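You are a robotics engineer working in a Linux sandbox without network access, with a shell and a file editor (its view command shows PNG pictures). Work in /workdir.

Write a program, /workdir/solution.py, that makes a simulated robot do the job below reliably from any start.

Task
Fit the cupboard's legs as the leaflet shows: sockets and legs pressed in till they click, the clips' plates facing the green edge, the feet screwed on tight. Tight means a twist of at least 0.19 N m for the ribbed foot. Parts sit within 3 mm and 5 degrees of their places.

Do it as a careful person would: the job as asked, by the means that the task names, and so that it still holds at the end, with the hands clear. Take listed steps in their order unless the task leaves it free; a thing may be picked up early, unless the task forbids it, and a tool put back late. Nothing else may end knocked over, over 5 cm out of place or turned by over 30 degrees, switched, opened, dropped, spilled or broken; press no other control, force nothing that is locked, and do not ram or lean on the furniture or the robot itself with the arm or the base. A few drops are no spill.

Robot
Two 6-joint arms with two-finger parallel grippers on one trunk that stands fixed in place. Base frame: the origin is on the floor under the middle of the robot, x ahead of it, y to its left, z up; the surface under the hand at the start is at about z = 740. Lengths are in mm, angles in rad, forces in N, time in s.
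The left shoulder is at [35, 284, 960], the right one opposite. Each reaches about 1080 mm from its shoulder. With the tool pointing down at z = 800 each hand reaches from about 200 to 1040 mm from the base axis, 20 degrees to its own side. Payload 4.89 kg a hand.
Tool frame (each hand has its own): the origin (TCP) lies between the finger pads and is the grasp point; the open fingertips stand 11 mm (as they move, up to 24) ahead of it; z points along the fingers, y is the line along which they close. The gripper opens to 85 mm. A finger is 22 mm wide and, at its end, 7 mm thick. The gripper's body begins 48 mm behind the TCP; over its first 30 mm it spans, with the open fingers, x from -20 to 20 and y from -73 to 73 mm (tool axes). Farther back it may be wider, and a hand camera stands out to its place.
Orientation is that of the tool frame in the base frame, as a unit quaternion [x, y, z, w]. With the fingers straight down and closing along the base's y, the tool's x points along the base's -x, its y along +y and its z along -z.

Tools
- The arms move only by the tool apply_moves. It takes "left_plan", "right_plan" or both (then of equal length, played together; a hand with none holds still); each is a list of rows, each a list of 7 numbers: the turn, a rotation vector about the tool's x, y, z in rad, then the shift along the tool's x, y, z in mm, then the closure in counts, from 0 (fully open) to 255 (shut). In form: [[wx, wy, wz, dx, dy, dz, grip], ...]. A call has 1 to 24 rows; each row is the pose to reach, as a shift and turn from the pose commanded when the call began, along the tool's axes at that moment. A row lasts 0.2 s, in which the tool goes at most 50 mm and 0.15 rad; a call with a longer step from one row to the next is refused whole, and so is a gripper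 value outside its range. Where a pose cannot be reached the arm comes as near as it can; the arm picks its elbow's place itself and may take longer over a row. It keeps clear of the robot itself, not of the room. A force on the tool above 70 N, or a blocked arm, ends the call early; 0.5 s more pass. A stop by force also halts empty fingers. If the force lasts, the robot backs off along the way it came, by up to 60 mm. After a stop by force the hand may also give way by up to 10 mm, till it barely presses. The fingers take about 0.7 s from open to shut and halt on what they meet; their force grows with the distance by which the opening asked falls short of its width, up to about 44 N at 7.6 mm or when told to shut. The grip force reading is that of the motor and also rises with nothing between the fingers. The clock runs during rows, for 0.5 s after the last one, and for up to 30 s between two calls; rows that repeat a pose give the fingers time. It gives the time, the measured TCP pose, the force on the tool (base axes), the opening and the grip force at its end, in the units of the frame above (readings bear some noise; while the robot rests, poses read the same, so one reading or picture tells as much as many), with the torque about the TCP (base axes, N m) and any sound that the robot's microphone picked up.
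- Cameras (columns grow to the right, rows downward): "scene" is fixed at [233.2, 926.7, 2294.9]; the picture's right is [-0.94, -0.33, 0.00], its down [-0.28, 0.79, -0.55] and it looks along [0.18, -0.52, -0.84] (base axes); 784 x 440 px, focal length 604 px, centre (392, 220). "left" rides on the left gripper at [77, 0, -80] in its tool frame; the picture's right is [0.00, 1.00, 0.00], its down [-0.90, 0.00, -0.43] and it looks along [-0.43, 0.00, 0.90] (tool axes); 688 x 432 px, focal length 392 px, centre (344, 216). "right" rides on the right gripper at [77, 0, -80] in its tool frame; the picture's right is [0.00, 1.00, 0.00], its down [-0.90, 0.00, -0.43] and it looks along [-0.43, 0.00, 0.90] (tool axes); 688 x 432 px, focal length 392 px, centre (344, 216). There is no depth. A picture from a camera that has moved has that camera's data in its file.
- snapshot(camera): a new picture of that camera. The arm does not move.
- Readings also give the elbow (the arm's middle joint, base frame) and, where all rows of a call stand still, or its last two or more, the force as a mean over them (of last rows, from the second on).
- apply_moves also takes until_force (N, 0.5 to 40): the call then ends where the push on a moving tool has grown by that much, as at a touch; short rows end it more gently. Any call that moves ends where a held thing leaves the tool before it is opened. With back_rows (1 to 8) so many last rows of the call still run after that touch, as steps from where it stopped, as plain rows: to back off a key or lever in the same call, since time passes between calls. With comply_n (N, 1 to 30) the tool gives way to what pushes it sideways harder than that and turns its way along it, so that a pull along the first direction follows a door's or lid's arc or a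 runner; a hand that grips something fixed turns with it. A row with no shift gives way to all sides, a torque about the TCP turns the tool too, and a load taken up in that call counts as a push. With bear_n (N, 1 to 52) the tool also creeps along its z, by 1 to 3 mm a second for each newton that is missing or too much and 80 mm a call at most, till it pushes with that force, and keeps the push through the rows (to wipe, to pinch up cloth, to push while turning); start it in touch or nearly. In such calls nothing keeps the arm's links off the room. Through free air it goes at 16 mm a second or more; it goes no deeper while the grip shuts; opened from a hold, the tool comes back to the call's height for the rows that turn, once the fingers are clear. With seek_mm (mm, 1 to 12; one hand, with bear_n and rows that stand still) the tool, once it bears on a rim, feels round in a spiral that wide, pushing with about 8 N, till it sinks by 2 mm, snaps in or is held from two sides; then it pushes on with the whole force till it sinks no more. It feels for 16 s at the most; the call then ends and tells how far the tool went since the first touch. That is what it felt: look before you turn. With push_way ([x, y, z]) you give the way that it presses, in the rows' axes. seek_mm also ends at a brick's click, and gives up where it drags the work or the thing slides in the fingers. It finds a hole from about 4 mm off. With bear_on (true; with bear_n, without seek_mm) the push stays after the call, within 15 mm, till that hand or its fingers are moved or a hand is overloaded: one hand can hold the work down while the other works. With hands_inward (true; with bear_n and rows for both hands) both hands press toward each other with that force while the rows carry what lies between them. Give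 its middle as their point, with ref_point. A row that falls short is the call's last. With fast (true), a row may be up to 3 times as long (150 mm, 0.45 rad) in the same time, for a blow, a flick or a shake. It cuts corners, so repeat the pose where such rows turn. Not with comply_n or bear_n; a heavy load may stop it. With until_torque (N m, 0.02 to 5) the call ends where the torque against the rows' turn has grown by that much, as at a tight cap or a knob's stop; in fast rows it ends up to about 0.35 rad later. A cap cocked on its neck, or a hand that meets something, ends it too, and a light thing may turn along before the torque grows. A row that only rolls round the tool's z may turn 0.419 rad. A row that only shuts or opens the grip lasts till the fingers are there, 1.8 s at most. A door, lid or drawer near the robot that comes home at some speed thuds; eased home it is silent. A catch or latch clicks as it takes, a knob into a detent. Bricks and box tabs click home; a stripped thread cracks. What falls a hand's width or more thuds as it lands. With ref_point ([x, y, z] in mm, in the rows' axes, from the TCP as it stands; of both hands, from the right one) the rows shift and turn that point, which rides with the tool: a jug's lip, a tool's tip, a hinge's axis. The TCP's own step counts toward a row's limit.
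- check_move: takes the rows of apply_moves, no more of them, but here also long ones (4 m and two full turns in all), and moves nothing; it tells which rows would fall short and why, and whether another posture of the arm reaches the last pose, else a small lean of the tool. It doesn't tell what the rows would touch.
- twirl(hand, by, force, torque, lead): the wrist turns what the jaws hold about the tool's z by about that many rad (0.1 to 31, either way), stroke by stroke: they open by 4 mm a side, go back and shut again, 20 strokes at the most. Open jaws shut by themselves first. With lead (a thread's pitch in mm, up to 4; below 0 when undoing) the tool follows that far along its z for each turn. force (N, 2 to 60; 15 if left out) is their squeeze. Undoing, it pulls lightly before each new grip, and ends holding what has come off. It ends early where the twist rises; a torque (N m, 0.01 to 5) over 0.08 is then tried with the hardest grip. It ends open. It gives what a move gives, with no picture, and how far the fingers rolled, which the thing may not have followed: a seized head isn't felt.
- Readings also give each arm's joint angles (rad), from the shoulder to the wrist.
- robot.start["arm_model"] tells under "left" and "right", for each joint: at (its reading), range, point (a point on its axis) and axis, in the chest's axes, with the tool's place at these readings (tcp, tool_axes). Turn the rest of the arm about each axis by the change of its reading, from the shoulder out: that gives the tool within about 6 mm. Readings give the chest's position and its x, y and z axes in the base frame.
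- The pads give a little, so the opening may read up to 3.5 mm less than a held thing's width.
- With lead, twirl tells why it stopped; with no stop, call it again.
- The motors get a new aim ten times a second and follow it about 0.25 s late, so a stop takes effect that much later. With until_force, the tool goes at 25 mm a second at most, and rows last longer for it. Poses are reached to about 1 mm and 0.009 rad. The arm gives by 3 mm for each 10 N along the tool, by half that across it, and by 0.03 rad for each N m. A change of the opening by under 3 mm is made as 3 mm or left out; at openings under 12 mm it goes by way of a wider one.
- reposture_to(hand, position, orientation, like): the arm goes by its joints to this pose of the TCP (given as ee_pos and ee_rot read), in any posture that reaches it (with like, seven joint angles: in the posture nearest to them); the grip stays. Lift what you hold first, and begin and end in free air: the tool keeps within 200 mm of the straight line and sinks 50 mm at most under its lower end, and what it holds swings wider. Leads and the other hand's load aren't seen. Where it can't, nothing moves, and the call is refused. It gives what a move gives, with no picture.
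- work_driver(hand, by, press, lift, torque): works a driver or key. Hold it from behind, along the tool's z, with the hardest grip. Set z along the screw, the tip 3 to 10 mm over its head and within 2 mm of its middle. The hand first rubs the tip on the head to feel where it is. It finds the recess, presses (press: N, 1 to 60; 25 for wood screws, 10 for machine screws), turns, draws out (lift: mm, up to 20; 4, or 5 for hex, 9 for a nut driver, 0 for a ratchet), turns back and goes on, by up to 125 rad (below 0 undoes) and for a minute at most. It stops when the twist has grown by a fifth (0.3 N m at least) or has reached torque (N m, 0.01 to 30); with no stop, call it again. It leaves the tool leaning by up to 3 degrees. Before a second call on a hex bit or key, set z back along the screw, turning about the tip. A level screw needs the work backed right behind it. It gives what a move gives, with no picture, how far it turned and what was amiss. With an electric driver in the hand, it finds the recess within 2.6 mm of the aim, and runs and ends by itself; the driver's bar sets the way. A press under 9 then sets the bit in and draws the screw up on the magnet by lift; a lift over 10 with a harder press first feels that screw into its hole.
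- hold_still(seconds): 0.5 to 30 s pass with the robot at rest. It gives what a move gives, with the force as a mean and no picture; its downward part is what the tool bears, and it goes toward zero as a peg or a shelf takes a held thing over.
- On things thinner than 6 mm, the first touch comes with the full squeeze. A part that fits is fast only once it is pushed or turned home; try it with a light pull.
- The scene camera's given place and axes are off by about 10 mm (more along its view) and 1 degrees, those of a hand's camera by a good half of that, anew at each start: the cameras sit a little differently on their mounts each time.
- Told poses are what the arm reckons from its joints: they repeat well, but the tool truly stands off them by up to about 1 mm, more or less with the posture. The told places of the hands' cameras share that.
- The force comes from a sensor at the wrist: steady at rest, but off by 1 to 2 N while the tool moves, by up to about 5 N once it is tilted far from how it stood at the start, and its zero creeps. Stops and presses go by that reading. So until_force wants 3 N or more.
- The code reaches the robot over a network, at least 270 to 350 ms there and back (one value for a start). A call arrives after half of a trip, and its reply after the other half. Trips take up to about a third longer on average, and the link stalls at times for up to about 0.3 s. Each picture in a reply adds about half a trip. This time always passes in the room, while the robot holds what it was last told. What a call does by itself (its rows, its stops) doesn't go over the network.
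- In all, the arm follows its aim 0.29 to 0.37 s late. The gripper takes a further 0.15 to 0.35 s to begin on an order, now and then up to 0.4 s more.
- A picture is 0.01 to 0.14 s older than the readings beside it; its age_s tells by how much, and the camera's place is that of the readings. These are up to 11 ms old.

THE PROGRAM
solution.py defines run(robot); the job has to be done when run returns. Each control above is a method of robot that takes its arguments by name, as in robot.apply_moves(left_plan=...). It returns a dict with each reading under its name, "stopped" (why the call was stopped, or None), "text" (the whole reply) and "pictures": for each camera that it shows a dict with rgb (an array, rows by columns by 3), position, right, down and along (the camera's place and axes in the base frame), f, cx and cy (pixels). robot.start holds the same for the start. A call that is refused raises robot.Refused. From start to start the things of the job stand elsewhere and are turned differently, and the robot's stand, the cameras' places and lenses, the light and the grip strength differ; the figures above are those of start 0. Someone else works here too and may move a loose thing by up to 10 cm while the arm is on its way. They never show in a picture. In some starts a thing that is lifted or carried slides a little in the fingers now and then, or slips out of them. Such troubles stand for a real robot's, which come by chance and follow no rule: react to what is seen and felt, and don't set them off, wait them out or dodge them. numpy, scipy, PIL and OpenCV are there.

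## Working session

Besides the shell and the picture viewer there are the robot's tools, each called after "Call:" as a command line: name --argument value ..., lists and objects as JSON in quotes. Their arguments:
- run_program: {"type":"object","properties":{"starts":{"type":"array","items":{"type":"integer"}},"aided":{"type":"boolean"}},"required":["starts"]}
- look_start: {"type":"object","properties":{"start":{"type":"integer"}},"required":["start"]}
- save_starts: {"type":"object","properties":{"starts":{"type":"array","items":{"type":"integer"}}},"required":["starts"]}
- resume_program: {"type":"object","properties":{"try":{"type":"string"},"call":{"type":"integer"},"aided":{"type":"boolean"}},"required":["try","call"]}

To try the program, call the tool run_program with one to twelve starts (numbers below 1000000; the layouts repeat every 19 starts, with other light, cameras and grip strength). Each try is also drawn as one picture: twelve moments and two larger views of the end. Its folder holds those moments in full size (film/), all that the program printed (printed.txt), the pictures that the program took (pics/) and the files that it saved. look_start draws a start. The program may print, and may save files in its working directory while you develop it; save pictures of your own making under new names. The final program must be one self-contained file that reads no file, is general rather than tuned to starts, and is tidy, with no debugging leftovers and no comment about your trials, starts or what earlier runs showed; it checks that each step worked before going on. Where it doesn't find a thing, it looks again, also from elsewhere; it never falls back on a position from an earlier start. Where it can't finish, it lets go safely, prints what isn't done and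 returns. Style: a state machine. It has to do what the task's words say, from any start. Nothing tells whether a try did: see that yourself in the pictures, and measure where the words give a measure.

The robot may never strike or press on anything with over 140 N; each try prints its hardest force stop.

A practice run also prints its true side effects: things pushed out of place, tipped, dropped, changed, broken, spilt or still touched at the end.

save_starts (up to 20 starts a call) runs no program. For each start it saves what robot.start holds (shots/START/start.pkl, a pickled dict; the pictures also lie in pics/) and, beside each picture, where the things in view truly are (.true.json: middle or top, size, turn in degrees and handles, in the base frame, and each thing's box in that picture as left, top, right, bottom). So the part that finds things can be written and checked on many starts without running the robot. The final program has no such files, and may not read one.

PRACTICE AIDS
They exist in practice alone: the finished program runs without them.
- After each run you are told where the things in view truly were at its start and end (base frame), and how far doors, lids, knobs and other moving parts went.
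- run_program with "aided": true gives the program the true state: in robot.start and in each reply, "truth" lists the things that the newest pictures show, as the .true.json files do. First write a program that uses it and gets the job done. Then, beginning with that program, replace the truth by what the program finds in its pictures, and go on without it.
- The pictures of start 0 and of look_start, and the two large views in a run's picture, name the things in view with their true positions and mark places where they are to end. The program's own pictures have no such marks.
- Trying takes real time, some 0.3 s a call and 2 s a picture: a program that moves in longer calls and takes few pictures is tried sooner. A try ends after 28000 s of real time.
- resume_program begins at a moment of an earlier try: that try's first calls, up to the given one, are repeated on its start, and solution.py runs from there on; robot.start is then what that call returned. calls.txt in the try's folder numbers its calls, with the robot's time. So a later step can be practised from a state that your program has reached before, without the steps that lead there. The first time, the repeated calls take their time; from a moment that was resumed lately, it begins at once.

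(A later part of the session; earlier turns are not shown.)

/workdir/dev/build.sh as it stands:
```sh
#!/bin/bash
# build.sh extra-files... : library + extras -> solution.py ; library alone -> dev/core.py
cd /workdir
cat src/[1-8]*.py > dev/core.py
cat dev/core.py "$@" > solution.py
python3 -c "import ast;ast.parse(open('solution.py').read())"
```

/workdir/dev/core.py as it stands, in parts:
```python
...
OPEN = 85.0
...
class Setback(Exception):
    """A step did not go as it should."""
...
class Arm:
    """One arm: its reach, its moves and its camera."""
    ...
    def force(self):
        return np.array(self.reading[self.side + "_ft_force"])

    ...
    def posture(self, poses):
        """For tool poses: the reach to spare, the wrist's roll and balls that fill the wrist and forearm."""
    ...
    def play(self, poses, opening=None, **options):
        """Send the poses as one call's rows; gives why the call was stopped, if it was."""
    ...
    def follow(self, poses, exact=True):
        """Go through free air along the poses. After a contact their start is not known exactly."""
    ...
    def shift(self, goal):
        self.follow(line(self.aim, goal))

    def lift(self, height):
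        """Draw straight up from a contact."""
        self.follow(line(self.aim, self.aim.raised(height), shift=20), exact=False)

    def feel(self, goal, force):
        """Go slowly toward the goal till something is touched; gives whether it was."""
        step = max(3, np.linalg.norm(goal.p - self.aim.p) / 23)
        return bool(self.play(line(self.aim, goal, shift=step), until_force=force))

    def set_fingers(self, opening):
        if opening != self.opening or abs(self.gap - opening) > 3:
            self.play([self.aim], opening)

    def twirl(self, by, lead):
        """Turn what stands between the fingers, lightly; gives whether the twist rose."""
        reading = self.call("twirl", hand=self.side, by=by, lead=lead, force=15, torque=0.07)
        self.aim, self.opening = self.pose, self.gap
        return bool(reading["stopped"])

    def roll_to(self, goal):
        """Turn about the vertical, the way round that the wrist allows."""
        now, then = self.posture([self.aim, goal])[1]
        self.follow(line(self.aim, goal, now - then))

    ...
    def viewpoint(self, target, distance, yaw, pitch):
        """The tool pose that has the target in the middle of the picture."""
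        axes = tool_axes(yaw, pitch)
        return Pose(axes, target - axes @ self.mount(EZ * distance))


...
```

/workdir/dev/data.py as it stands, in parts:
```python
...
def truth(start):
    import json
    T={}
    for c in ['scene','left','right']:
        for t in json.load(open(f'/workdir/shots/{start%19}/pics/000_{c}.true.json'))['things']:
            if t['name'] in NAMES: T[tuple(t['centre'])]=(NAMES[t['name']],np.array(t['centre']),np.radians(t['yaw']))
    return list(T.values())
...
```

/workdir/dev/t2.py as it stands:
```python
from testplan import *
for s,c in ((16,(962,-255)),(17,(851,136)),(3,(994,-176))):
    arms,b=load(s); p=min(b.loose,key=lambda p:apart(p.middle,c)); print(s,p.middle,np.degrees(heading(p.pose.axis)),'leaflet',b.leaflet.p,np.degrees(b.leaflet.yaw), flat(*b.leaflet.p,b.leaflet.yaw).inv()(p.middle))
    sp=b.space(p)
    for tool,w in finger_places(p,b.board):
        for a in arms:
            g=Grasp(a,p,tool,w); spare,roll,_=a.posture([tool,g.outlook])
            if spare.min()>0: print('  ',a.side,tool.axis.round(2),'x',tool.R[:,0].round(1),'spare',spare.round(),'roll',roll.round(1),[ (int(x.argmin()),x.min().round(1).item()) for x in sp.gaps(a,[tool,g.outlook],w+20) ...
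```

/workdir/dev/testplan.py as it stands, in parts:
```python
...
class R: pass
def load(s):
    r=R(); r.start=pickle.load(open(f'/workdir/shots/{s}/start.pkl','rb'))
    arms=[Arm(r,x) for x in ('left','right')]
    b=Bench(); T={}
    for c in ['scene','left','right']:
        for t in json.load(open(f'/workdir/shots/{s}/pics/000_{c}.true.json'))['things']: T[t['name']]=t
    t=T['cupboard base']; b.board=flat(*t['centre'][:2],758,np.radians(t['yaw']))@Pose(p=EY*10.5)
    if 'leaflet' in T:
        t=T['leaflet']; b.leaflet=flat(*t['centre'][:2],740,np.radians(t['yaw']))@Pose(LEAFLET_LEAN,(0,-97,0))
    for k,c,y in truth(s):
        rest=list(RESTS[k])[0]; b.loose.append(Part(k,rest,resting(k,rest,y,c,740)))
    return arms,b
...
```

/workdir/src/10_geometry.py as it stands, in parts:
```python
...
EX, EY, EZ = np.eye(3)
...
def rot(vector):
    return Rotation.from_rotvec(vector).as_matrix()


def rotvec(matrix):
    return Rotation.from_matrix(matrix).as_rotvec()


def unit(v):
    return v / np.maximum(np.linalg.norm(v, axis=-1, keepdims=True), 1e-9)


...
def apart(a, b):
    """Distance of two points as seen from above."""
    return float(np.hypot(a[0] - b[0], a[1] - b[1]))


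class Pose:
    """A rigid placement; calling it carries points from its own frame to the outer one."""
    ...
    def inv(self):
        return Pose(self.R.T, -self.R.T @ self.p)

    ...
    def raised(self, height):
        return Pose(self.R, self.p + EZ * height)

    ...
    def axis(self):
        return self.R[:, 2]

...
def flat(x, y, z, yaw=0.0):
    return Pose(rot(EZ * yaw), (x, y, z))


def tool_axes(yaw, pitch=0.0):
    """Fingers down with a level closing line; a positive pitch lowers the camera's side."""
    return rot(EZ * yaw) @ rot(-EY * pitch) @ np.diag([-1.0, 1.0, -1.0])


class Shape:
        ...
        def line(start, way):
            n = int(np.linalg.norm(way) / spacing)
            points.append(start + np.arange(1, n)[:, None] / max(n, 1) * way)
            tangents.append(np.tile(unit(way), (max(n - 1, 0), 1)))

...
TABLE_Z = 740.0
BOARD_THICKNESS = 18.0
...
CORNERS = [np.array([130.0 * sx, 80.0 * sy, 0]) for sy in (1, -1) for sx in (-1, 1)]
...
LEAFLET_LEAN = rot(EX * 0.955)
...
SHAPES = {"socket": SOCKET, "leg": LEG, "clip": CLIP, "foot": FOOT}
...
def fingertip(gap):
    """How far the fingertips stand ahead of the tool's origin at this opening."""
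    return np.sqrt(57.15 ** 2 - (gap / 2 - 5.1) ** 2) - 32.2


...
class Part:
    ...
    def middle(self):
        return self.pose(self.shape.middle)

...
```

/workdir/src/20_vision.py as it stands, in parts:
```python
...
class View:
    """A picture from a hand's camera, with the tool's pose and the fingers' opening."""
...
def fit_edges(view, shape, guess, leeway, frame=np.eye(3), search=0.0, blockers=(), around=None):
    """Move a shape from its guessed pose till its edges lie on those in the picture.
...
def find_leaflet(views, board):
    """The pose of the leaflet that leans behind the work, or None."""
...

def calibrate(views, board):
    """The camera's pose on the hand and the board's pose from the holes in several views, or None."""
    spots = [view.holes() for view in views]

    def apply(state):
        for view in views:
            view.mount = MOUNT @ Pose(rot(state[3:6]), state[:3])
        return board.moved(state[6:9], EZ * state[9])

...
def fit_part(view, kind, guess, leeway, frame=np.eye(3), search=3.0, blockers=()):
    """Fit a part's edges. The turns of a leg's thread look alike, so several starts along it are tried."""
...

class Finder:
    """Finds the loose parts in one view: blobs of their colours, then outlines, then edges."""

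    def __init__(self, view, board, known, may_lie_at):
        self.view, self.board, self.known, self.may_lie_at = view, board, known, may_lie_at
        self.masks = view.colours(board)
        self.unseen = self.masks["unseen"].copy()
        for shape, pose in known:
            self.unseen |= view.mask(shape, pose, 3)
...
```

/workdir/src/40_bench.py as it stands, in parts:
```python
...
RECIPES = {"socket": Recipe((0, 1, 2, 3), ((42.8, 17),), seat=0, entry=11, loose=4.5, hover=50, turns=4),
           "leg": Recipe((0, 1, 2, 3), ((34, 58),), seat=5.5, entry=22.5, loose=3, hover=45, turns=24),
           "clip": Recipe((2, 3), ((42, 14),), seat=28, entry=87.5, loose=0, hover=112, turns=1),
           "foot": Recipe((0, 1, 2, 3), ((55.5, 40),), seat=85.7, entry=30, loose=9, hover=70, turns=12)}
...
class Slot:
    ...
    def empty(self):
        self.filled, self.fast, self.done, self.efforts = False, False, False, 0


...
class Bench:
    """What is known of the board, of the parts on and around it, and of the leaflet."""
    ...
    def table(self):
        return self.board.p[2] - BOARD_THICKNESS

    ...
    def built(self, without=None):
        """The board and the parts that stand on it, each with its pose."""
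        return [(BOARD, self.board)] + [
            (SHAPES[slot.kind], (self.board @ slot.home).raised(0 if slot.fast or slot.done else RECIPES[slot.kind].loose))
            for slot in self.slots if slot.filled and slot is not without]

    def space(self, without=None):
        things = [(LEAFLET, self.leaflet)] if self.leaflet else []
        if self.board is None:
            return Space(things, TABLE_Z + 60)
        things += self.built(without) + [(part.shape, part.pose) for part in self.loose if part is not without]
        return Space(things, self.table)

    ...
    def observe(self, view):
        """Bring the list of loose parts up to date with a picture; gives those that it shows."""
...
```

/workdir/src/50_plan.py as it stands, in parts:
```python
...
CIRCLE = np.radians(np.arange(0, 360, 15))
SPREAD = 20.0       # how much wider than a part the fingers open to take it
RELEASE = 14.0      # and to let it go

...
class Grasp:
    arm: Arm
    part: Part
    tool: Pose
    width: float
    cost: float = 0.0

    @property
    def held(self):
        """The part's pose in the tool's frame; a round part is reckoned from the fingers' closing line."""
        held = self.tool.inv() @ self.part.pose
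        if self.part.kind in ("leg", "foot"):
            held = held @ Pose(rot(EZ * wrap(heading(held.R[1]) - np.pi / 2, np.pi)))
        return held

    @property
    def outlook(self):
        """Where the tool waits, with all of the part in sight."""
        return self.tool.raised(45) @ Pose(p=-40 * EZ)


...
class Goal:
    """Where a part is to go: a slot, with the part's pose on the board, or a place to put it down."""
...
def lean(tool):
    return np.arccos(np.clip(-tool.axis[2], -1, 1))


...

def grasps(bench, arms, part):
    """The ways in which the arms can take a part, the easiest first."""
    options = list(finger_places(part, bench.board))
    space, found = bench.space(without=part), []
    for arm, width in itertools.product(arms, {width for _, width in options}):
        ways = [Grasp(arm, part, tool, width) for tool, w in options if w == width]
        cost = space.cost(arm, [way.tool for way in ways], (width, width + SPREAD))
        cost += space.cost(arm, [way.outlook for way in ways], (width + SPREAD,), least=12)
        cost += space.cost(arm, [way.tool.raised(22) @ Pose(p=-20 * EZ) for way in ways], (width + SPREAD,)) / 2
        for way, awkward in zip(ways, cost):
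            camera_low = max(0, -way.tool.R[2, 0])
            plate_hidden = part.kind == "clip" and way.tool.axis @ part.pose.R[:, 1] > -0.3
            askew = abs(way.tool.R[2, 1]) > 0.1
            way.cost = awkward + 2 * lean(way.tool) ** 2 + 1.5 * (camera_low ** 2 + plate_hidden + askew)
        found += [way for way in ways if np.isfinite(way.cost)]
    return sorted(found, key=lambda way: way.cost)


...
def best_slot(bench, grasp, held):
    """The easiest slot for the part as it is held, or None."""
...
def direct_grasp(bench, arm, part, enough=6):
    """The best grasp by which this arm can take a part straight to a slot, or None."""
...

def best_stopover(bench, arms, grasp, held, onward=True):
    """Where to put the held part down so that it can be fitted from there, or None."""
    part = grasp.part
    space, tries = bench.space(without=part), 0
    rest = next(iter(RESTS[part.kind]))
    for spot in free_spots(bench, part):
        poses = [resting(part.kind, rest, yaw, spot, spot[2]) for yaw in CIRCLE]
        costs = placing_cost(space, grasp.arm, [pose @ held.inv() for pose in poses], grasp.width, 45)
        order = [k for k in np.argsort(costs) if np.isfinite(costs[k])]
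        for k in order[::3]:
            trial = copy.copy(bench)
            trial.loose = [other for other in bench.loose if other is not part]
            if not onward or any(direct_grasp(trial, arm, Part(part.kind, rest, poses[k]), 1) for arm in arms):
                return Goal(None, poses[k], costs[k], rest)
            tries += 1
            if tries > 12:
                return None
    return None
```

```bash
cd /workdir/dev && python3 - <<'EOF'
import json
for s in range(19):
    T={}
    for c in ['scene','left','right']:
        for t in json.load(open(f'/workdir/shots/{s}/pics/000_{c}.true.json'))['things']: T[t['name']]=t
    print(s,T['cupboard base']['centre'],T['cupboard base']['yaw'],[(T[k]['centre'],T[k]['size'],T[k]['yaw']) for k in T if k=='leaflet'])
EOF
python3 - <<'EOF'
s=open('/workdir/dev/testplan.py').read()
s=s.replace("    for k,c,y in truth(s):","    else: b.leaflet=flat(b.board.p[0]+255,b.board.p[1],740,-np.pi/2)@Pose(LEAFLET_LEAN)\n    for k,c,y in truth(s):")
open('/workdir/dev/testplan.py','w').write(s)
EOF
python3 t2.py | head -60
```

```text
0 [661.0, -69.0, 749.0] -91.0 []
1 [631.0, 50.0, 749.0] -90.0 []
2 [731.0, -100.0, 749.0] -90.0 []
3 [681.0, 50.0, 749.0] -90.0 [([1041.0, 170.0, 873.0], [420.0, 193.0, 265.0], -85.0)]
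4 [681.0, 0.0, 749.0] -90.0 []
5 [599.0, 1.0, 749.0] -92.0 []
6 [681.0, -50.0, 749.0] -90.0 []
7 [643.0, -41.0, 749.0] -89.0 []
8 [731.0, 0.0, 749.0] -90.0 []
9 [731.0, -100.0, 749.0] -90.0 []
10 [618.0, -21.0, 749.0] -90.0 [([995.0, -31.0, 873.0], [420.0, 193.0, 265.0], -81.0)]
11 [681.0, 50.0, 749.0] -90.0 []
12 [706.0, 13.0, 749.0] -90.0 []
13 [752.0, -35.0, 749.0] -90.0 []
14 [731.0, 0.0, 749.0] -90.0 []
15 [581.0, -50.0, 749.0] -90.0 []
16 [731.0, 0.0, 749.0] -90.0 []
17 [669.0, 34.0, 749.0] -92.0 []
18 [690.0, -4.0, 749.0] 170.0 []
16 [ 962. -255.  757.] -75.0 leaflet [9.96500000e+02 2.33146835e-15 7.40000000e+02] -89.99999999999999 [255.  -34.5  17. ]
   right [ 0.25  0.07 -0.97] x [-0.3  1.  -0. ] spare [73. 76.] roll [-1.3 -1.3] [(0, 5.3), (0, 40.0)]
   right [ 0.06 -0.24 -0.97] x [-0.3  0.9 -0.2] spare [11.  3.] roll [-1.4 -1.4] [(0, 7.5), (0, 40.0)]
   right [ 0.3  -0.17 -0.94] x [-0.2  1.  -0.2] spare [74. 78.] roll [-1.4 -1.4] [(0, 5.5), (0, 40.0)]
   right [ 0.18  0.3  -0.94] x [-0.3  0.9  0.2] spare [65. 66.] roll [-1.2 -1.2] [(0, 5.5), (0, 40.0)]
   right [ 0.12 -0.46 -0.88] x [-0.2  0.8 -0.5] spare [11.  5.] roll [-1.5 -1.5] [(0, 6.2), (0, 40.0)]
   right [ 0.34 -0.4  -0.85] x [-0.1  0.9 -0.5] spare [66. 71.] roll [-1.5 -1.5] [(0, 5.4), (0, 40.0)]
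   right [ 0.09  0.52 -0.85] x [-0.3  0.8  0.5] spare [48. 47.] roll [-1.1 -1.1] [(0, 5.4), (0, 40.0)]
   right [ 0.17 -0.62 -0.76] x [-0.2  0.7 -0.6] spare [8. 3.] roll [-1.5 -1.5] [(0, 7.0), (0, 40.0)]
   right [ 0.36 -0.57 -0.74] x [-0.   0.8 -0.6] spare [55. 60.] roll [-1.5 -1.5] [(0, 3.8), (0, 40.0)]
   right [ 0.02  0.67 -0.74] x [-0.4  0.7  0.6] spare [29. 25.] roll [-1. -1.] [(0, 3.8), (0, 40.0)]
   right [ 0.18 -0.68 -0.71] x [-0.2  0.7 -0.7] spare [6. 1.] roll [-1.5 -1.6] [(5, -3.5), (0, 40.0)]
   right [ 0.25  0.07 -0.97] x [ 0.3 -1.   0. ] spare [73. 76.] roll [1.8 1.8] [(0, 5.3), (0, 40.0)]
   right [ 0.18  0.3  -0.94] x [ 0.3 -0.9 -0.2] spare [65. 66.] roll [1.9 1.9] [(0, 5.5), (0, 40.0)]
   right [ 0.06 -0.24 -0.97] x [ 0.3 -0.9  0.2] spare [11.  3.] roll [1.7 1.7] [(0, 7.5), (0, 40.0)]
   right [ 0.3  -0.17 -0.94] x [ 0.2 -1.   0.2] spare [74. 78.] roll [1.7 1.7] [(0, 5.5), (0, 40.0)]
   right [ 0.09  0.52 -0.85] x [ 0.3 -0.8 -0.5] spare [48. 47.] roll [2. 2.] [(0, 5.4), (0, 40.0)]
   right [ 0.12 -0.46 -0.88] x [ 0.2 -0.8  0.5] spare [11.  5.] roll [1.7 1.7] [(0, 6.2), (0, 40.0)]
   right [ 0.34 -0.4  -0.85] x [ 0.1 -0.9  0.5] spare [66. 71.] roll [1.7 1.7] [(0, 5.4), (0, 40.0)]
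   right [ 0.02  0.67 -0.74] x [ 0.4 -0.7 -0.6] spare [29. 25.] roll [2.1 2.2] [(0, 3.8), (0, 40.0)]
   right [ 0.17 -0.62 -0.76] x [ 0.2 -0.7  0.6] spare [8. 3.] roll [1.6 1.6] [(0, 7.0), (0, 40.0)]
   right [ 0.36 -0.57 -0.74] x [ 0.  -0.8  0.6] spare [55. 60.] roll [1.6 1.6] [(0, 3.8), (0, 40.0)]
   right [ 0.18 -0.68 -0.71] x [ 0.2 -0.7  0.7] spare [6. 1.] roll [1.6 1.6] [(0, 6.7), (0, 40.0)]
17 [851. 136. 757.] -92.99999999999999 leaflet [934.49360368  33.63355528 740.        ] -89.99999999999999 [-102.36644472  -83.49360368   17.        ]
   left [ 0.  0. -1.] x [0.1 1.  0. ] spare [85. 74.] roll [-1.4 -1.4] [(3, 0.7), (0, 40.0)]
   left [ 0.26 -0.01 -0.97] x [ 0.1  1.  -0. ] spare [147. 149.] roll [-1.4 -1.4] [(3, -3.8), (0, 40.0)]
   right [ 0.26 -0.01 -0.97] x [ 0.1  1.  -0. ] spare [10. 11.] roll [-2.1 -2.1] [(3, -3.8), (0, 40.0)]
   left [-0.01 -0.25 -0.97] x [ 0.1  1.  -0.2] spare [102.  94.] roll [-1.5 -1.5] [(3, -0.2), (0, 40.0)]
   left [ 0.24 -0.26 -0.94] x [ 0.1  1.  -0.2] spare [164. 169.] roll [-1.5 -1.5] [(3, -3.5), (0, 40.0)]
   left [-0.26 -0.23 -0.94] x [-0.   1.  -0.2] spare [33. 14.] roll [-1.5 -1.5] [(0, 5.5), (0, 40.0)]
   left [ 0.01  0.25 -0.97] x [0.1 1.  0.2] spare [64. 50.] roll [-1.4 -1.3] [(3, -0.4), (0, 40.0)]
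   left [ 0.26  0.23 -0.94] x [-0.   1.   0.2] spare [124. 122.] roll [-1.3 -1.3] [(3, -3.8), (0, 40.0)]
   right [ 0.26  0.23 -0.94] x [-0.   1.   0.2] spare [47. 56.] roll [-2.1 -2. ] [(3, -3.8), (0, 40.0)]
   left [-0.03 -0.48 -0.88] x [ 0.   0.9 -0.5] spare [114. 109.] roll [-1.6 -1.6] [(3, -1.3), (0, 40.0)]
   left [ 0.2  -0.49 -0.85] x [ 0.2  0.9 -0.5] spare [171. 179.] roll [-1.6 -1.6] [(3, -3.5), (0, 40.0)]
   left [-0.25 -0.47 -0.85] x [-0.1  0.9 -0.5] spare [50. 35.] roll [-1.6 -1.6] [(0, 5.4), (0, 40.0)]
   left [ 0.03  0.48 -0.88] x [0.  0.9 0.5] spare [41. 25.] roll [-1.3 -1.2] [(3, -1.6), (0, 40.0)]
   right [ 0.03  0.48 -0.88] x [0.  0.9 0.5] spare [30. 36.] roll [-2. -2.] [(3, -1.6), (0, 40.0)]
   left [ 0.25  0.47 -0.85] x [-0.1  0.9  0.5] spare [95. 88.] roll [-1.2 -1.2] [(3, -3.9), (0, 40.0)]
   right [ 0.25  0.47 -0.85] x [-0.1  0.9  0.5] spare [74. 91.] roll [-2. -2.] [(3, -3.9), (0, 40.0)]
   left [-0.03 -0.64 -0.76] x [ 0.   0.8 -0.6] spare [120. 117.] roll [-1.7 -1.7] [(7, -17.2), (0, 40.0)]
   left [ 0.16 -0.65 -0.74] x [ 0.2  0.8 -0.6] spare [170. 179.] roll [-1.7 -1.7] [(7, -9.1), (0, 40.0)]
   left [-0.23 -0.63 -0.74] x [-0.1  0.8 -0.6] spare [63. 50.] roll [-1.7 -1.7] [(7, -13.7), (0, 40.0)]
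   left [ 0.03  0.64 -0.76] x [0.  0.8 0.6] spare [20.  2.] roll [-1.2 -1.1] [(3, -1.6), (0, 40.0)]
   right [ 0.03  0.64 -0.76] x [0.  0.8 0.6] spare [49. 62.] roll [-2. -2.] [(3, -1.6), (0, 40.0)]
   left [ 0.23  0.63 -0.74] x [-0.1  0.8  0.6] spare [68. 58.] roll [-1.1 -1.1] [(3, -3.5), (0, 40.0)]
   right [ 0.23  0.63 -0.74] x [-0.1  0.8  0.6] spare [ 86. 109.] roll [-2. -2.] [(3, -3.5), (0, 40.0)]
   right [-0.16  0.65 -0.74] x [0.2 0.8 0.6] spare [10. 12.] roll [-2. -2.] [(0, 3.8), (0, 40.0)]
   left [-0.04 -0.71 -0.71] x [ 0.   0.7 -0.7] spare [121. 119.] roll [-1.7 -1.7] [(7, -18.2), (0, 40.0)]
   right [ 0.04  0.71 -0.71] x [0.  0.7 0.7] spare [55. 71.] roll [-2. -2.] [(3, -2.0), (0, 40.0)]
   left [-0.04 -0.78 -0.62] x [ 0.   0.6 -0.8] spare [121. 120.] roll [-1.8 -1.8] [(12, -17.6), (0, 40.0)]
   right [ 0.04  0.78 -0.62] x [0.  0.6 0.8] spare [60. 80.] roll [-2.1 -2. ] [(3, -2.3), (0, 40.0)]
   left [ 0.  0. -1.] x [-0.1 -1.   0. ] spare [85. 74.] roll [1.7 1.7] [(3, 0.7), (0, 40.0)]
   left [ 0.26 -0.01 -0.97] x [-0.1 -1.   0. ] spare [147. 149.] roll [1.7 1.7] [(3, -3.8), (0, 40.0)]
   right [ 0.26 -0.01 -0.97] x [-0.1 -1.   0. ] spare [10. 11.] roll [1. 1.] [(3, -3.8), (0, 40.0)]
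   left [ 0.01  0.25 -0.97] x [-0.1 -1.  -0.2] spare [64. 50.] roll [1.8 1.8] [(3, -0.4), (0, 40.0)]
   left [ 0.26  0.23 -0.94] x [ 0.  -1.  -0.2] spare [124. 122.] roll [1.8 1.8] [(3, -3.8), (0, 40.0)]
   right [ 0.26  0.23 -0.94] x [ 0.  -1.  -0.2] spare [47. 56.] roll [1.1 1.1] [(3, -3.8), (0, 40.0)]
   left [-0.01 -0.25 -0.97] x [-0.1 -1.   0.2] spare [102.  94.] roll [1.6 1.6] [(3, -0.2), (0, 40.0)]
   left [ 0.24 -0.26 -0.94] x [-0.1 -1.   0.2] spare [164. 169.] roll [1.6 1.6] [(3, -3.5), (0, 40.0)]Exception ignored on flushing sys.stdout:
BrokenPipeError: [Errno 32] Broken pipe
```

```bash
cd /workdir && python3 - <<'EOF'
s=open('src/50_plan.py').read()
s=s.replace("""SPREAD = 20.0       # how much wider than a part the fingers open to take it
RELEASE = 14.0      # and to let it go""","""SPREADS = (20.0, 9.0)   # how much wider than a part the fingers open to take it, with room and without
RELEASE = 14.0          # and to let it go""")
s=s.replace("""    width: float
    cost: float = 0.0
""","""    width: float
    opening: float
    cost: float = 0.0
""")
a=s.index("    for arm, width in itertools"); b=s.index("        for way, awkward")
s=s[:a]+"""    for arm, width, spread in itertools.product(arms, {width for _, width in options}, SPREADS):
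        opening = width + spread
        ways = [Grasp(arm, part, tool, width, opening) for tool, w in options if w == width]
        cost = space.cost(arm, [way.tool for way in ways], (width, opening)) + 1.5 * (spread < SPREADS[0])
        cost += space.cost(arm, [way.outlook for way in ways], (opening,), least=12)
        cost += space.cost(arm, [way.tool.raised(22) @ Pose(p=-20 * EZ) for way in ways], (opening,)) / 2
"""+s[b:]
s+='''

def best_viewpoint(space, arm, target, distance, yaws, pitches, taken, load=None):
    """A route to a pose that looks at the target, if possible from a side not yet taken; or None."""
    poses = [arm.viewpoint(target, distance * scale, yaw, pitch) for scale in (1, 0.85, 1.2) for yaw in yaws for pitch in pitches]
    cost = space.cost(arm, poses, (arm.gap,), least=19)
    for k, pose in enumerate(poses):
        camera = pose @ arm.mount
        cost[k] += 0.25 * np.linalg.norm(rotvec(pose.R @ arm.aim.R.T)) + 2 * (1 + camera.axis[2])
        cost[k] += 4 * abs(np.linalg.norm(camera.p - target) / distance - 1)
        cost[k] += sum(np.exp(-np.linalg.norm(camera.p - place) / 70) for place in taken) * 4
    for k in np.argsort(cost)[:12]:
        route = space.route(arm, poses[k], load) if np.isfinite(cost[k]) else None
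        if route:
            return route
    return None


def upright_tool(space, arm, point, opening, height):
    """The easiest upright tool pose at a point, with the wrist mid-way in its roll and room above; or None."""
    poses = [Pose(tool_axes(yaw), point) for yaw in CIRCLE]
    cost = space.cost(arm, poses, (opening,)) + space.cost(arm, [pose.raised(height) for pose in poses], (opening,))
    cost += arm.posture(poses)[1] ** 2
    return poses[cost.argmin()] if np.isfinite(cost.min()) else None
'''
open('src/50_plan.py','w').write(s)
EOF
cat > src/60_machine.py <<'EOF'

# --------------------------------------------------------------------------- the state machine

class State(Enum):
    CALIBRATE = auto()      # learn the cameras' mounts and find the board and the leaflet
    SURVEY = auto()         # look the table over for loose parts
    CHOOSE = auto()         # pick the next part, arm and grasp
    APPROACH = auto()       # go near the part and measure it again
    GRASP = auto()
    CARRY = auto()          # bring the part over its slot, or over a place to put it down
    AIM = auto()            # measure the part in the hand against the slot
    INSERT = auto()
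    PUT_DOWN = auto()
    CHECK = auto()          # see how the part sits and what it still needs
    PRESS = auto()
    TURN_CLIP = auto()
    SCREW = auto()
    TIGHTEN = auto()
    SEARCH = auto()         # look around the place where a part went missing
    FIND_BOARD = auto()
    RECOVER = auto()
    INSPECT = auto()        # look at the finished work once more
    FINISH = auto()


SURVEY_SPOTS = ((600, 60), (560, 400), (880, 380), (880, 60))
CALIBRATION_VIEWS = ((330, 0, 0.15), (300, 1.2, -0.3), (300, -1.3, 0.15), (300, -2.3, -0.45))
THREAD_PITCH = 3.0
TIGHT = 0.27                # N m; well over the 0.19 asked for, and short of the thread's hard stop
HARDEST_PRESS = 56.0
MOST_SETBACKS = 40
MOST_SURVEYS = 4


class Fitter:
    """Each state is a method that does one step, checks it and names the next state."""

    def __init__(self, robot):
        self.arms = [Arm(robot, side) for side in ("left", "right")]
        self.arm = self.arms[1]
        self.bench = Bench()
        self.way = self.held = self.goal = self.slot = self.seen = None
        self.last_place = None
        self.viewpoints = []
        self.setbacks = self.surveys = self.misses = self.stopovers = 0
        self.inspected = False

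    def run(self):
        state = State.CALIBRATE
        while state is not State.FINISH:
            try:
                state = getattr(self, state.name.lower())()
            except Setback as setback:
                print(f"{state.name.lower()}: {setback}")
                self.setbacks += 1
                state = State.RECOVER if self.setbacks < MOST_SETBACKS else State.FINISH
        self.finish()

    # ---- moving and looking

    @property
    def load(self):
        return None if self.held is None else self.held(self.way.part.shape.points)

    def go(self, goal, without=None):
        route = self.bench.space(without).route(self.arm, goal, self.load)
        if route is None:
            raise Setback(f"no free way for the {self.arm.side} arm")
        self.arm.follow(route)

    def use(self, arm):
        """Work with this arm; the other one goes to its rest."""
        if arm is not self.arm:
            self.go(self.arm.rest_pose)
            self.arm = arm
        if arm.level:
            self.bench.board = flat(*self.bench.board.p[:2], arm.level, self.bench.board.yaw)

    def look_at(self, target, distance, yaws=CIRCLE[::2], pitches=(0.3, 0, -0.25, -0.45)):
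        """A picture of the target from a fresh side, or None if the arm can't get there."""
        route = best_viewpoint(self.bench.space(), self.arm, np.asarray(target, float), distance,
                               yaws, pitches, self.viewpoints, self.load)
        if route is None:
            return None
        self.arm.follow(route)
        view = self.arm.look()
        self.viewpoints.append(view.camera.p)
        return view

    def overview(self):
        """Pictures of this arm's half of the table."""
        self.arm.set_fingers(OPEN)
        yaws = CIRCLE[::2] if self.surveys else (0,)
        views = [self.look_at((x, self.arm.sign * y, TABLE_Z), 480, yaws, (0, -0.25)) for x, y in SURVEY_SPOTS]
        return [view for view in views if view]

    def holds_part(self):
        return self.held is not None and abs(self.arm.gap - self.way.width) < 5

    def let_go(self, height):
        self.arm.set_fingers(self.way.width + RELEASE)
        self.held = None
        self.arm.lift(height)

    def measure_held(self, view):
        """Find out how the part sits in the fingers; gives how far that differs from what was thought."""
        if not self.holds_part():
            raise Setback(f"the {self.way.part.kind} has left the fingers")
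        fit = fit_held(view, self.way.part.kind, self.held)
        if fit.score < 0.35:
            raise Setback(f"the {self.way.part.kind} is not seen in the fingers")
        before, self.held = self.load, view.tool.inv() @ fit.pose
        return np.linalg.norm(self.load - before, axis=1).max()

    # ---- states that find things

    def calibrate(self):
        bench = self.bench
        for arm in self.arms:
            if arm.level:
                continue
            self.use(arm)
            views = self.overview()
            board = bench.board or find_board(views, TABLE_Z + BOARD_THICKNESS)
            if board is None:
                self.surveys += 1
                raise Setback("the board is not in sight")
            bench.leaflet = bench.leaflet or find_leaflet(views, board)
            views += filter(None, [self.look_at(board.p, distance, [arm.sign * yaw], [pitch])
                                   for distance, yaw, pitch in CALIBRATION_VIEWS])
            result = calibrate_camera(views, board)
            if result is None:
                self.surveys += 1
                raise Setback("the board's holes don't add up")
            arm.mount, bench.board = result
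            arm.level = bench.board.p[2]
            bench.leaflet = find_leaflet(views, bench.board) or bench.leaflet
            for view in views:
                bench.observe(view)
        return State.CHOOSE

    def survey(self):
        self.surveys += 1
        if self.surveys > MOST_SURVEYS:
            print(f"no {self.bench.due()[0].kind} can be found or taken")
            return State.FINISH
        for arm in sorted(self.arms, key=lambda arm: arm is not self.arm):
            self.use(arm)
            for view in self.overview():
                self.bench.observe(view)
        return State.CHOOSE

    def search(self):
        kind = self.bench.due()[0].kind
        self.arm.set_fingers(OPEN)
        for distance in (300, 400, 400):
            view = self.look_at((*self.last_place[:2], self.bench.table), distance)
            if view:
                self.bench.observe(view)
            if sum(part.kind == kind for part in self.bench.loose) >= sum(not slot.filled for slot in self.bench.due()):
                break
        return State.CHOOSE

    def find_board(self):
        bench = self.bench
        views = list(filter(None, [self.look_at(bench.board.p, 450) for _ in range(2)]))
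        board = find_board(views, bench.board.p[2])
        if board is None:
            raise Setback("the board is not in sight")
        bench.board = board
        if not all([bench.track_board(view, corner) for view in views for corner in CORNERS]):
            raise Setback("the board can't be measured")
        return State.CARRY if self.held else State.CHOOSE

    # ---- states that fetch a part

    def choose(self):
        bench = self.bench
        due = bench.due()
        if not due:
            return State.FINISH if self.inspected else State.INSPECT
        self.slot = next((slot for slot in due if slot.filled), None)
        if self.slot:
            return State.CHECK
        parts = [part for part in bench.loose if part.kind == due[0].kind]
        ways = [way for part in parts for arm in self.arms if (way := direct_grasp(bench, arm, part))]
        self.way = min(ways, key=lambda way: way.cost + 0.7 * (way.arm is not self.arm) - way.part.score, default=None)
        for part in parts:
            self.way = self.way or stopover_grasp(bench, self.arms, part)
        return State.APPROACH if self.way else State.SURVEY

    def approach(self):
        way, bench = self.way, self.bench
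        self.last_place = way.part.middle
        self.use(way.arm)
        self.arm.set_fingers(way.opening)
        self.go(way.outlook)
        seen = [part for part in bench.observe(self.arm.look())
                if part.kind == way.part.kind and apart(part.middle, way.part.middle) < 130]
        if not seen:
            bench.loose = [part for part in bench.loose if part is not way.part]
            print(f"a {way.part.kind} is not where it was")
            self.setbacks += 1
            return State.SEARCH if self.setbacks < MOST_SETBACKS else State.FINISH
        part = min(seen, key=lambda part: apart(part.middle, way.part.middle))
        bench.loose = [other for other in bench.loose if apart(other.middle, part.middle) > 33] + [part]
        self.way = follow_part(bench, way, part)
        return State.GRASP if self.way else State.CHOOSE

    def grasp(self):
        arm, way = self.arm, self.way
        start = arm.aim
        if arm.feel(way.tool, 8):
            arm.follow(line(arm.aim, start), exact=False)
            raise Setback(f"the fingers met something beside the {way.part.kind}")
        arm.set_fingers(0)
        if abs(arm.gap - way.width) > 3.5:
            arm.set_fingers(way.opening)
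            raise Setback(f"the fingers closed to {arm.gap:.0f} mm on the {way.part.kind}")
        self.bench.loose.remove(way.part)
        self.held, self.misses = way.held, 0
        arm.shift(way.tool.raised(30))
        return State.CARRY

    def carry(self):
        bench, way = self.bench, self.way
        if not self.holds_part():
            raise Setback(f"the {way.part.kind} has left the fingers")
        self.goal = best_slot(bench, way, self.held) if self.misses < 4 else None
        if self.goal:
            self.go((bench.board @ self.goal.pose @ self.held.inv()).raised(RECIPES[way.part.kind].hover))
            return State.AIM
        self.goal = best_stopover(bench, self.arms, way, self.held) or best_stopover(bench, [], way, self.held)
        if self.goal is None:
            self.goal = Goal(None, way.part.pose, 0, way.part.rest)
        self.go((self.goal.pose @ self.held.inv()).raised(45))
        return State.PUT_DOWN

    def put_down(self):
        arm, goal = self.arm, self.goal
        view = arm.look()
        self.measure_held(view)
        tool = goal.pose @ self.held.inv()
        arm.shift(tool.raised(14))
        arm.feel(tool.raised(-4), 4)
        self.let_go(60)
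        self.bench.loose.append(Part(self.way.part.kind, goal.rest, goal.pose, 2.0))
        self.stopovers += 1
        return State.CHOOSE if self.stopovers < MOST_SETBACKS else State.FINISH

    # ---- states that fit a part

    def aim(self):
        bench, part = self.bench, self.way.part
        view = self.arm.look()
        was = bench.board(self.goal.slot.corner)
        slid = self.measure_held(view)
        if not bench.track_board(view, self.goal.slot.corner, [(part.shape, view.tool @ self.held)]):
            return State.FIND_BOARD
        return State.CARRY if slid > 6 or apart(was, bench.board(self.goal.slot.corner)) > 6 else State.INSERT

    def insert(self):
        arm, self.slot = self.arm, self.goal.slot
        recipe = RECIPES[self.slot.kind]
        home = self.bench.board @ self.goal.pose @ self.held.inv()
        arm.shift(home.raised(recipe.entry + 8))
        arm.clicked = False
        arm.feel(home.raised(-5), 5)
        height = arm.pose.p[2] - home.p[2]
        if not self.holds_part():
            raise Setback(f"the {self.slot.kind} has left the fingers")
        if height > recipe.loose + 3:
            print(f"the {self.slot.kind} stopped {height:.0f} mm short of its place")
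            self.misses += 1
            arm.lift(recipe.hover - height)
            return State.CARRY
        self.slot.filled, self.slot.fast = True, arm.clicked
        self.let_go(max(recipe.hover, 60))
        self.viewpoints = []
        return State.CHECK

    def work_pose(self, arm):
        """The upright tool pose from which the slot's part is pressed or turned, or None."""
        slot = self.slot
        height, opening = {"socket": (27.7, 30), "leg": (110, 0), "foot": (29, 56)}[slot.kind]
        point = self.bench.board(slot.home(EZ * (height + fingertip(opening))))
        return upright_tool(self.bench.space(without=slot), arm, point, opening, RECIPES[slot.kind].loose + 25)

    def check(self):
        bench, slot = self.bench, self.slot
        shape, place = SHAPES[slot.kind], bench.board(slot.home.p)
        self.last_place = place
        yaws = CIRCLE[::2]
        if slot.kind == "clip":
            yaws = bench.board.yaw + np.pi / 2 + np.linspace(-1, 1, 7)
        elif not slot.fast:
            able = [arm for arm in self.arms if self.work_pose(arm)]
            if not able:
                raise Setback(f"no arm can get over the {slot.kind}")
            self.use(self.arm if self.arm in able else able[0])
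        for _ in range(3):
            view = self.look_at(place + EZ * shape.middle[2], 230, yaws, (0.3, 0, -0.15))
            if view is None:
                self.use(self.arms[self.arm is self.arms[0]])
                continue
            if not bench.track_board(view, slot.corner):
                return State.FIND_BOARD
            self.seen = bench.measure_slot(view, slot)
            if self.seen:
                break
        else:
            slot.empty()
            raise Setback(f"the {slot.kind} is not in its place")
        offset, height = np.linalg.norm(self.seen.p[:2]), self.seen.p[2]
        slot.efforts += 1
        if slot.efforts > 8:
            print(f"a {slot.kind} does not go home")
            return State.FINISH
        if slot.kind == "clip" and abs(self.seen.yaw) > np.radians(2.5):
            return State.TURN_CLIP
        if slot.kind in ("socket", "leg") and not slot.fast:
            return State.PRESS
        if slot.kind == "foot" and not slot.fast:
            return State.SCREW if height > 2.5 else State.TIGHTEN
        if offset > 2.5 or abs(height) > 2.5:
            raise Setback(f"the {slot.kind} seems to sit {np.linalg.norm(self.seen.p):.1f} mm off")
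        slot.done, self.viewpoints, self.surveys = True, [], 0
        return State.CHOOSE

    def press(self):
        arm, slot = self.arm, self.slot
        home = self.work_pose(arm)
        self.go(home.raised(RECIPES[slot.kind].loose + 22))
        arm.set_fingers(30 if slot.kind == "socket" else 0)
        arm.clicked, unloaded = False, arm.force[2]
        if not arm.feel(home.raised(-6), 5):
            raise Setback(f"the fingers did not meet the {slot.kind}")
        touch, push = arm.aim, 0
        for _ in range(16):
            stopped = arm.play([arm.aim.raised(-5 if push < 35 else -3)] * 3)
            push = arm.force[2] - unloaded
            if stopped or arm.clicked or push > HARDEST_PRESS:
                break
        slot.fast = arm.clicked
        arm.follow(line(arm.aim, touch.raised(30)), exact=False)
        arm.set_fingers(OPEN)
        return State.CHECK

    def turn_clip(self):
        bench, slot = self.bench, self.slot
        clip = Part("clip", "upright", bench.board @ slot.home @ self.seen)
        way = next(iter(grasps(bench, self.arms, clip, slot)), None)
        if way is None:
            raise Setback("the clip can't be reached")
        self.use(way.arm)
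        self.arm.set_fingers(way.opening)
        self.go(way.tool.raised(RECIPES["clip"].hover))
        if self.arm.feel(way.tool, 8):
            raise Setback("the fingers met something beside the clip")
        self.arm.set_fingers(0)
        self.arm.shift(bench.board @ slot.home @ Pose(p=self.seen.p) @ way.held.inv())
        self.arm.set_fingers(way.opening)
        self.arm.lift(RECIPES["clip"].hover)
        return State.CHECK

    def around_foot(self):
        """Bring the open fingers around the foot's flange; gives that pose."""
        tool = self.work_pose(self.arm).raised(self.seen.p[2])
        self.arm.set_fingers(72)
        self.go(tool.raised(25))
        if self.arm.feel(tool, 8):
            raise Setback("the fingers met something beside the foot")
        return tool

    def screw(self):
        tool = self.around_foot()
        for _ in range(3):
            if self.arm.twirl(12, THREAD_PITCH):
                break
        self.arm.roll_to(tool.raised(25))
        return State.CHECK

    def tighten(self):
        arm = self.arm
        self.around_foot()
        untwisted = arm.twist
        arm.set_fingers(0)
        for _ in range(30):
            twist = arm.twist - untwisted
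            if twist > TIGHT:
                self.slot.fast = True
                break
            arm.play([arm.aim @ Pose(rot(EZ * (0.12 if twist < TIGHT - 0.1 else 0.05)))] * 3)
        arm.set_fingers(72)
        arm.lift(30)
        return State.CHECK

    # ---- states that put things right and end the job

    def recover(self):
        arm = self.arm
        if not all(arm.level for arm in self.arms):
            return State.CALIBRATE
        if self.holds_part():
            self.misses += 1
            arm.lift(30)
            return State.CARRY
        if self.held:
            self.last_place, self.held = arm.pose.p, None
        arm.set_fingers(max(arm.gap, 50))
        arm.lift(60)
        return State.SEARCH if self.bench.due() and self.last_place is not None else State.CHOOSE

    def inspect(self):
        self.inspected = True
        for slot in self.bench.slots:
            if slot.kind == "clip":
                slot.done, slot.efforts = False, 0
        return State.CHOOSE

    def finish(self):
        try:
            if self.holds_part():
                self.arm.feel(self.arm.aim.raised(-80), 4)
                self.let_go(60)
            self.go(self.arm.rest_pose)
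        except Setback as setback:
            print(f"finish: {setback}")
        left = [slot.kind for slot in self.bench.slots if not slot.done]
        print("not done: " + ", ".join(left) if left else "all parts are fitted")


def run(robot):
    Fitter(robot).run()
EOF
python3 - <<'EOF'
s=open('/workdir/src/20_vision.py').read()
s=s.replace("def calibrate(views, board):","def calibrate_camera(views, board):")
s=s.replace('''class Finder:''','''def fit_held(view, kind, held):
    """Fit a part in the fingers, where it may have slid or swung about their closing line."""
    guess = view.tool @ held
    across = unit(np.cross(view.tool.R[:, 1], guess.axis))
    frame = np.stack([across, np.cross(guess.axis, across), guess.axis], 1)
    leeway = (3, 1, 3, 0.008, 0.04, 0.02)
    return fit_part(view, kind, guess, leeway, frame)


class Finder:''')
open('/workdir/src/20_vision.py','w').write(s)
s=open('/workdir/src/40_bench.py').read()
s+='''
    def measure_slot(self, view, slot):
        """The pose of a slot's part relative to its home, or None if the picture doesn't show it there."""
        home = self.board @ slot.home
        leeway = (0.7, 0.7, 4, 0.01, 0.01, 0.1 if slot.kind == "clip" else 0.01)
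        starts = [home.raised(height) for height in np.arange(0, RECIPES[slot.kind].loose + 3, 2)]
        if slot.kind == "clip":
            starts = [home @ Pose(rot(EZ * turn)) for turn in np.linspace(-0.4, 0.4, 9)]
        fits = [fit_edges(view, SHAPES[slot.kind], start, leeway, blockers=self.built(without=slot)[1:]) for start in starts]
        best = max(fits, key=lambda fit: fit.score)
        return home.inv() @ best.pose if best.score > 0.4 else None
'''
open('/workdir/src/40_bench.py','w').write(s)
s=open('/workdir/src/50_plan.py').read()
s=s.replace("def grasps(bench, arms, part):","def grasps(bench, arms, part, slot=None):").replace("space, found = bench.space(without=part), []","space, found = bench.space(without=slot or part), []")
s=s.replace("def best_stopover(bench, arms, grasp, held, onward=True):\n    \"\"\"Where to put the held part down so that it can be fitted from there, or None.\"\"\"","def best_stopover(bench, arms, grasp, held):\n    \"\"\"Where to put the held part down so that one of the arms, if any are given, can fit it from there; or None.\"\"\"")
s=s.replace("if not onward or any(","if not arms or any(")
s=s.replace('''

def best_viewpoint''','''

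def stopover_grasp(bench, arms, part):
    """A grasp by which a part can be brought to a better place, or None."""
    ways = grasps(bench, arms, part)
    return next((way for way in ways[:3] + ways[3::6][:6] if best_stopover(bench, arms, way, way.held)), None)


def follow_part(bench, way, part):
    """The same grasp for the part as it was measured anew, or None if it lies too differently."""
    options = [(np.linalg.norm(other.tool.p - way.tool.p) / 12 + np.linalg.norm(rotvec(other.tool.R @ way.tool.R.T)) / 0.16, other)
               for other in grasps(bench, [way.arm], part) if other.opening == way.opening]
    change, other = min(options, key=lambda option: option[0], default=(np.inf, None))
    same_end = part.pose.axis @ way.part.pose.axis > 0.9
    return other if change < 1.3 and same_end else None


def best_viewpoint''')
open('/workdir/src/50_plan.py','w').write(s)
s=open('/workdir/dev/data.py').read()
s=s.replace("calibrate(","calibrate_camera(")
open('/workdir/dev/data.py','w').write(s)
EOF
cat > dev/trace.py <<'EOF'


# ---- development tracing
import pickle, time
np.set_printoptions(precision=1,suppress=True,linewidth=200)
_log=open('trace.txt','w'); _pics=[]
def T(*a): print(*a,file=_log,flush=True)
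def _p(p): return f'{p.p} yaw {np.degrees(p.yaw):.1f} ax {p.axis*100}'
_print=print
def print(*a,**k):
    _print(*a,**k)
    if 'file' not in k: _print('  !!',*a,file=_log,flush=True)
_F=[None]
def _wrap(name):
    f=getattr(Fitter,name)
    def g(self):
        _F[0]=self; t=time.process_time(); T(f'[{self.arm.reading["time_s"]:.0f}s #{_n[0]}] {name.upper()} {self.arm.side}')
        r=f(self)
        if name=='choose' and r is State.APPROACH: w=self.way; T('    ',w.part.kind,w.part.rest,w.part.middle,w.arm.side,'lean %.0f open %.0f cost %.1f'%(np.degrees(lean(w.tool)),w.opening,w.cost),'cpu %.1f'%(time.process_time()-t))
        if name in('calibrate','survey','search'): T('    ',[(p.kind,p.rest[0],p.middle.round()[:2].tolist(),round(p.score,2)) for p in self.bench.loose], _p(self.bench.board), self.bench.leaflet and _p(self.bench.leaflet))
        return r
    setattr(Fitter,name,g)
for _s in State: _wrap(_s.name.lower())
_n=[0]; _call=Arm.call
def call(self,control,**a):
    r=_call(self,control,**a); _n[0]+=1
    h=[l for l in r['text'].split('\n') if l.startswith(('heard','stopped','fingers rolled')) or 'reach' in l]
    st=_F[0]
    if h or 'until_force' in a or abs(self.force).max()>6 or abs(self.twist)>.12: T('      ',control,self.pose.p,'F',self.force,'tw',self.twist,'gap',self.gap,[x[:90] for x in h if 'changed by as much' not in x])
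    return r
Arm.call=call
def look(self):
    r=self.robot.snapshot(camera=self.side); _n[0]+=1
    view=View(r['pictures'][self.side],self.mount,self.gap)
    miss=self.aim.inv()@view.tool
    self.aim=self.aim@Pose(rot(0.5*rotvec(miss.R)),0.5*miss.p)
    b=_F[0].bench; view.n=len(_pics)
    _pics.append(dict(pic={k:(cv2.imencode('.png',v)[1] if k=='rgb' else v) for k,v in r['pictures'][self.side].items()},mount=(self.mount.R,self.mount.p),gap=self.gap,truth=r.get('truth'),side=self.side,
        board=b.board and (b.board.R,b.board.p),held=_F[0].held and (_F[0].held.R,_F[0].held.p),slots=[(s.filled,s.fast,s.done) for s in b.slots]))
    T('       look',view.n,'miss',miss.p); _last[0]=r.get('truth')
    return view
_last=[None]
Arm.look=look
def _truth(c):
    if not _last[0]: return ''
    t=min(_last[0],key=lambda t:np.linalg.norm(np.array(t['centre'])-c)); return f" | truth {t['name']} {t['centre']} yaw {t['yaw']} tilt {t['tilt']}"
_fh=fit_held
def fit_held(view,kind,held):
    f=_fh(view,kind,held); d=(view.tool@held).inv()@f.pose; c=f.pose(SHAPES[kind].middle)
    T('       held',kind,'shift',view.tool.R.T@(c-(view.tool@held)(SHAPES[kind].middle)),'turn',np.degrees(rotvec(d.R)),'score %.2f'%f.score,c,_truth(c)); return f
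_tb=Bench.track_board
def track_board(self,view,corner,blockers=()):
    w=self.board; ok=_tb(self,view,corner,blockers); T('       board',ok,self.board(corner)-w(corner),'%.2f'%np.degrees(self.board.yaw-w.yaw)); return ok
Bench.track_board=track_board
_ms=Bench.measure_slot
def measure_slot(self,view,slot):
    r=_ms(self,view,slot); T('       slot',slot.kind,slot.corner[:2],r and _p(r),_truth(self.board(slot.home(SHAPES[slot.kind].middle)))); return r
Bench.measure_slot=measure_slot
_run=run
def run(robot):
    try: _run(robot)
    finally: pickle.dump(_pics,open('views.pkl','wb'))
EOF
bash dev/build.sh dev/trace.py; cd dev; python3 testplan.py 3 16 17
```

```text
3 6s sL0/0.1 sL0/0.1 sL0/0.2 sR0/0.4 lR40/2.8 lR40/3.2 lL45/3.2 STAGE leg lL45/2.9 cL40/5.4 cL40/5.4 fL0/-0.8 fL0/-0.6 fR0/-0.7 fR0/-0.3
16 6s sL0/0.1 sL0/0.3 sR0/-0.3 sR0/0.2 lR40/2.8 lL45/2.6 lL40/4.6 lR42/6.3 cL40/7.5 STAGE clip cL40/5.4 fL0/-0.9 fR0/-0.8 fR0/-0.4 fL14/0.2
17 6s sL0/0.3 sL0/0.5 sL14/0.6 sR0/0.7 lR45/2.7 lR45/3.3 lL40/3.3 lL42/8.2 cL40/5.6 cR40/5.6 fR0/-0.9 fR0/-0.5 fL0/-1.0 fL0/-0.2
```

Call:
run_program --starts '[19]' --aided true

```text
start 19: the program ran to its end; ended at 648 s after 307 calls; force stops 0; side effects: none; picture: runs/015_start19/film.png
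truly, at the start (base frame, mm): cupboard base middle [661.0, -69.0, 749.0], turned -91.0 degrees; orange plinth clip middle [780.0, 359.0, 750.0], turned -92.0 degrees; orange plinth clip middle [682.0, -528.0, 750.0], turned 177.0 degrees; leg socket middle [732.0, 207.0, 759.0], turned 70.0 degrees; grey leg middle [625.0, 175.0, 757.0], turned -27.0 degrees; ribbed foot middle [543.0, 376.0, 763.0], turned 40.0 degrees; leg socket middle [451.0, -130.0, 759.0], turned 21.0 degrees; grey leg middle [563.0, -351.0, 757.0], turned -6.0 degrees; leg socket middle [455.0, 114.0, 759.0], turned 51.0 degrees; grey leg middle [823.0, 196.0, 757.0], turned -114.0 degrees; ribbed foot middle [581.0, 263.0, 763.0], turned -53.0 degrees; leg socket middle [517.0, -483.0, 759.0], turned -136.0 degrees; grey leg middle [851.0, -322.0, 757.0], turned -7.0 degrees; ribbed foot middle [782.0, -438.0, 763.0], turned 130.0 degrees; leaflet middle [1005.0, -48.0, 873.0], turned -96.0 degrees
truly, at the end (base frame, mm): cupboard base middle [661.0, -69.0, 749.0], turned -91.0 degrees; orange plinth clip middle [780.0, 359.0, 750.0], turned -92.0 degrees; orange plinth clip middle [682.0, -528.0, 750.0], turned 177.0 degrees; leg socket middle [732.0, 207.0, 759.0], turned 70.0 degrees; grey leg middle [625.0, 175.0, 757.0], turned -27.0 degrees; ribbed foot middle [543.0, 376.0, 763.0], turned 40.0 degrees; leg socket middle [451.0, -130.0, 759.0], turned 21.0 degrees; grey leg middle [563.0, -351.0, 757.0], turned -6.0 degrees; ribbed foot middle [457.0, -252.0, 763.0], turned -30.0 degrees; leg socket middle [455.0, 114.0, 759.0], turned 51.0 degrees; grey leg middle [823.0, 196.0, 757.0], turned -114.0 degrees; ribbed foot middle [581.0, 263.0, 763.0], turned -53.0 degrees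; leg socket middle [517.0, -483.0, 759.0], turned -136.0 degrees; grey leg middle [851.0, -322.0, 757.0], turned -7.0 degrees; ribbed foot middle [782.0, -438.0, 763.0], turned 130.0 degrees
right arm did not get where it was sent (None)
calibrate: the right arm did not get where it was sent (None)
calibrate: the right arm did not get where it was sent (None)
calibrate: the right arm did not get where it was sent (None)
calibrate: the right arm did not get where it was sent (None)
calibrate: the right arm did not get where it was sent (None)
calibrate: the right arm did not get where it was sent (None)
calibrate: the right arm did not get where it was sent (None)
calibrate: the right arm did not get where it was sent (None)
calibrate: the right arm did not get where it was sent (None)
calibrate: the right arm did not get where it was sent (None)
calibrate: the right arm did not get where it was sent (None)
calibrate: the right arm did not get where it was sent (None)
calibrate: the right arm did not get where it was sent (None)
calibrate: the right arm did not get where it was sent (None)
calibrate: the right arm did not get where it was sent (None)
calibrate: the right arm did not get where it was sent (None)
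calibrate: the right arm did not get where it was sent (None)
calibrate: the right arm did not get where it was sent (None)
calibrate: the right arm did not get where it was sent (None)
calibrate: the right arm did not get where it was sent (None)
calibrate: the right arm did not get where it was sent (None)
calibrate: the right arm did not get where it was sent (None)
calibrate: the right arm did not get where it was sent (None)
calibrate: the right arm did not get where it was sent (None)
calibrate: the right arm did not get where it was sent (None)
calibrate: the right arm did not get where it was sent (None)
calibrate: the right arm did not get where it was sent (None)
calibrate: the right arm did not get where it was sent (None)
calibrate: the right arm did not get where it was sent (None)
calibrate: the right arm did not get where it was sent (None)
calibrate: the right arm did not get where it was sent (None)
calibrate: the right arm did not get where it was sent (None)
calibrate: the right arm did not get where it was sent (None)
calibrate: the right arm did not get where it was sent (None)
calibrate: the right arm did not get where it was sent (None)
calibrate: the right arm did not get where it was sent (None)
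calibrate: the right arm did not get where it was sent (None)
calibrate: the right arm did not get where it was sent (None)
not done: socket, socket, socket, socket, leg, leg, leg, leg, clip, clip, foot, foot, foot, foot
```

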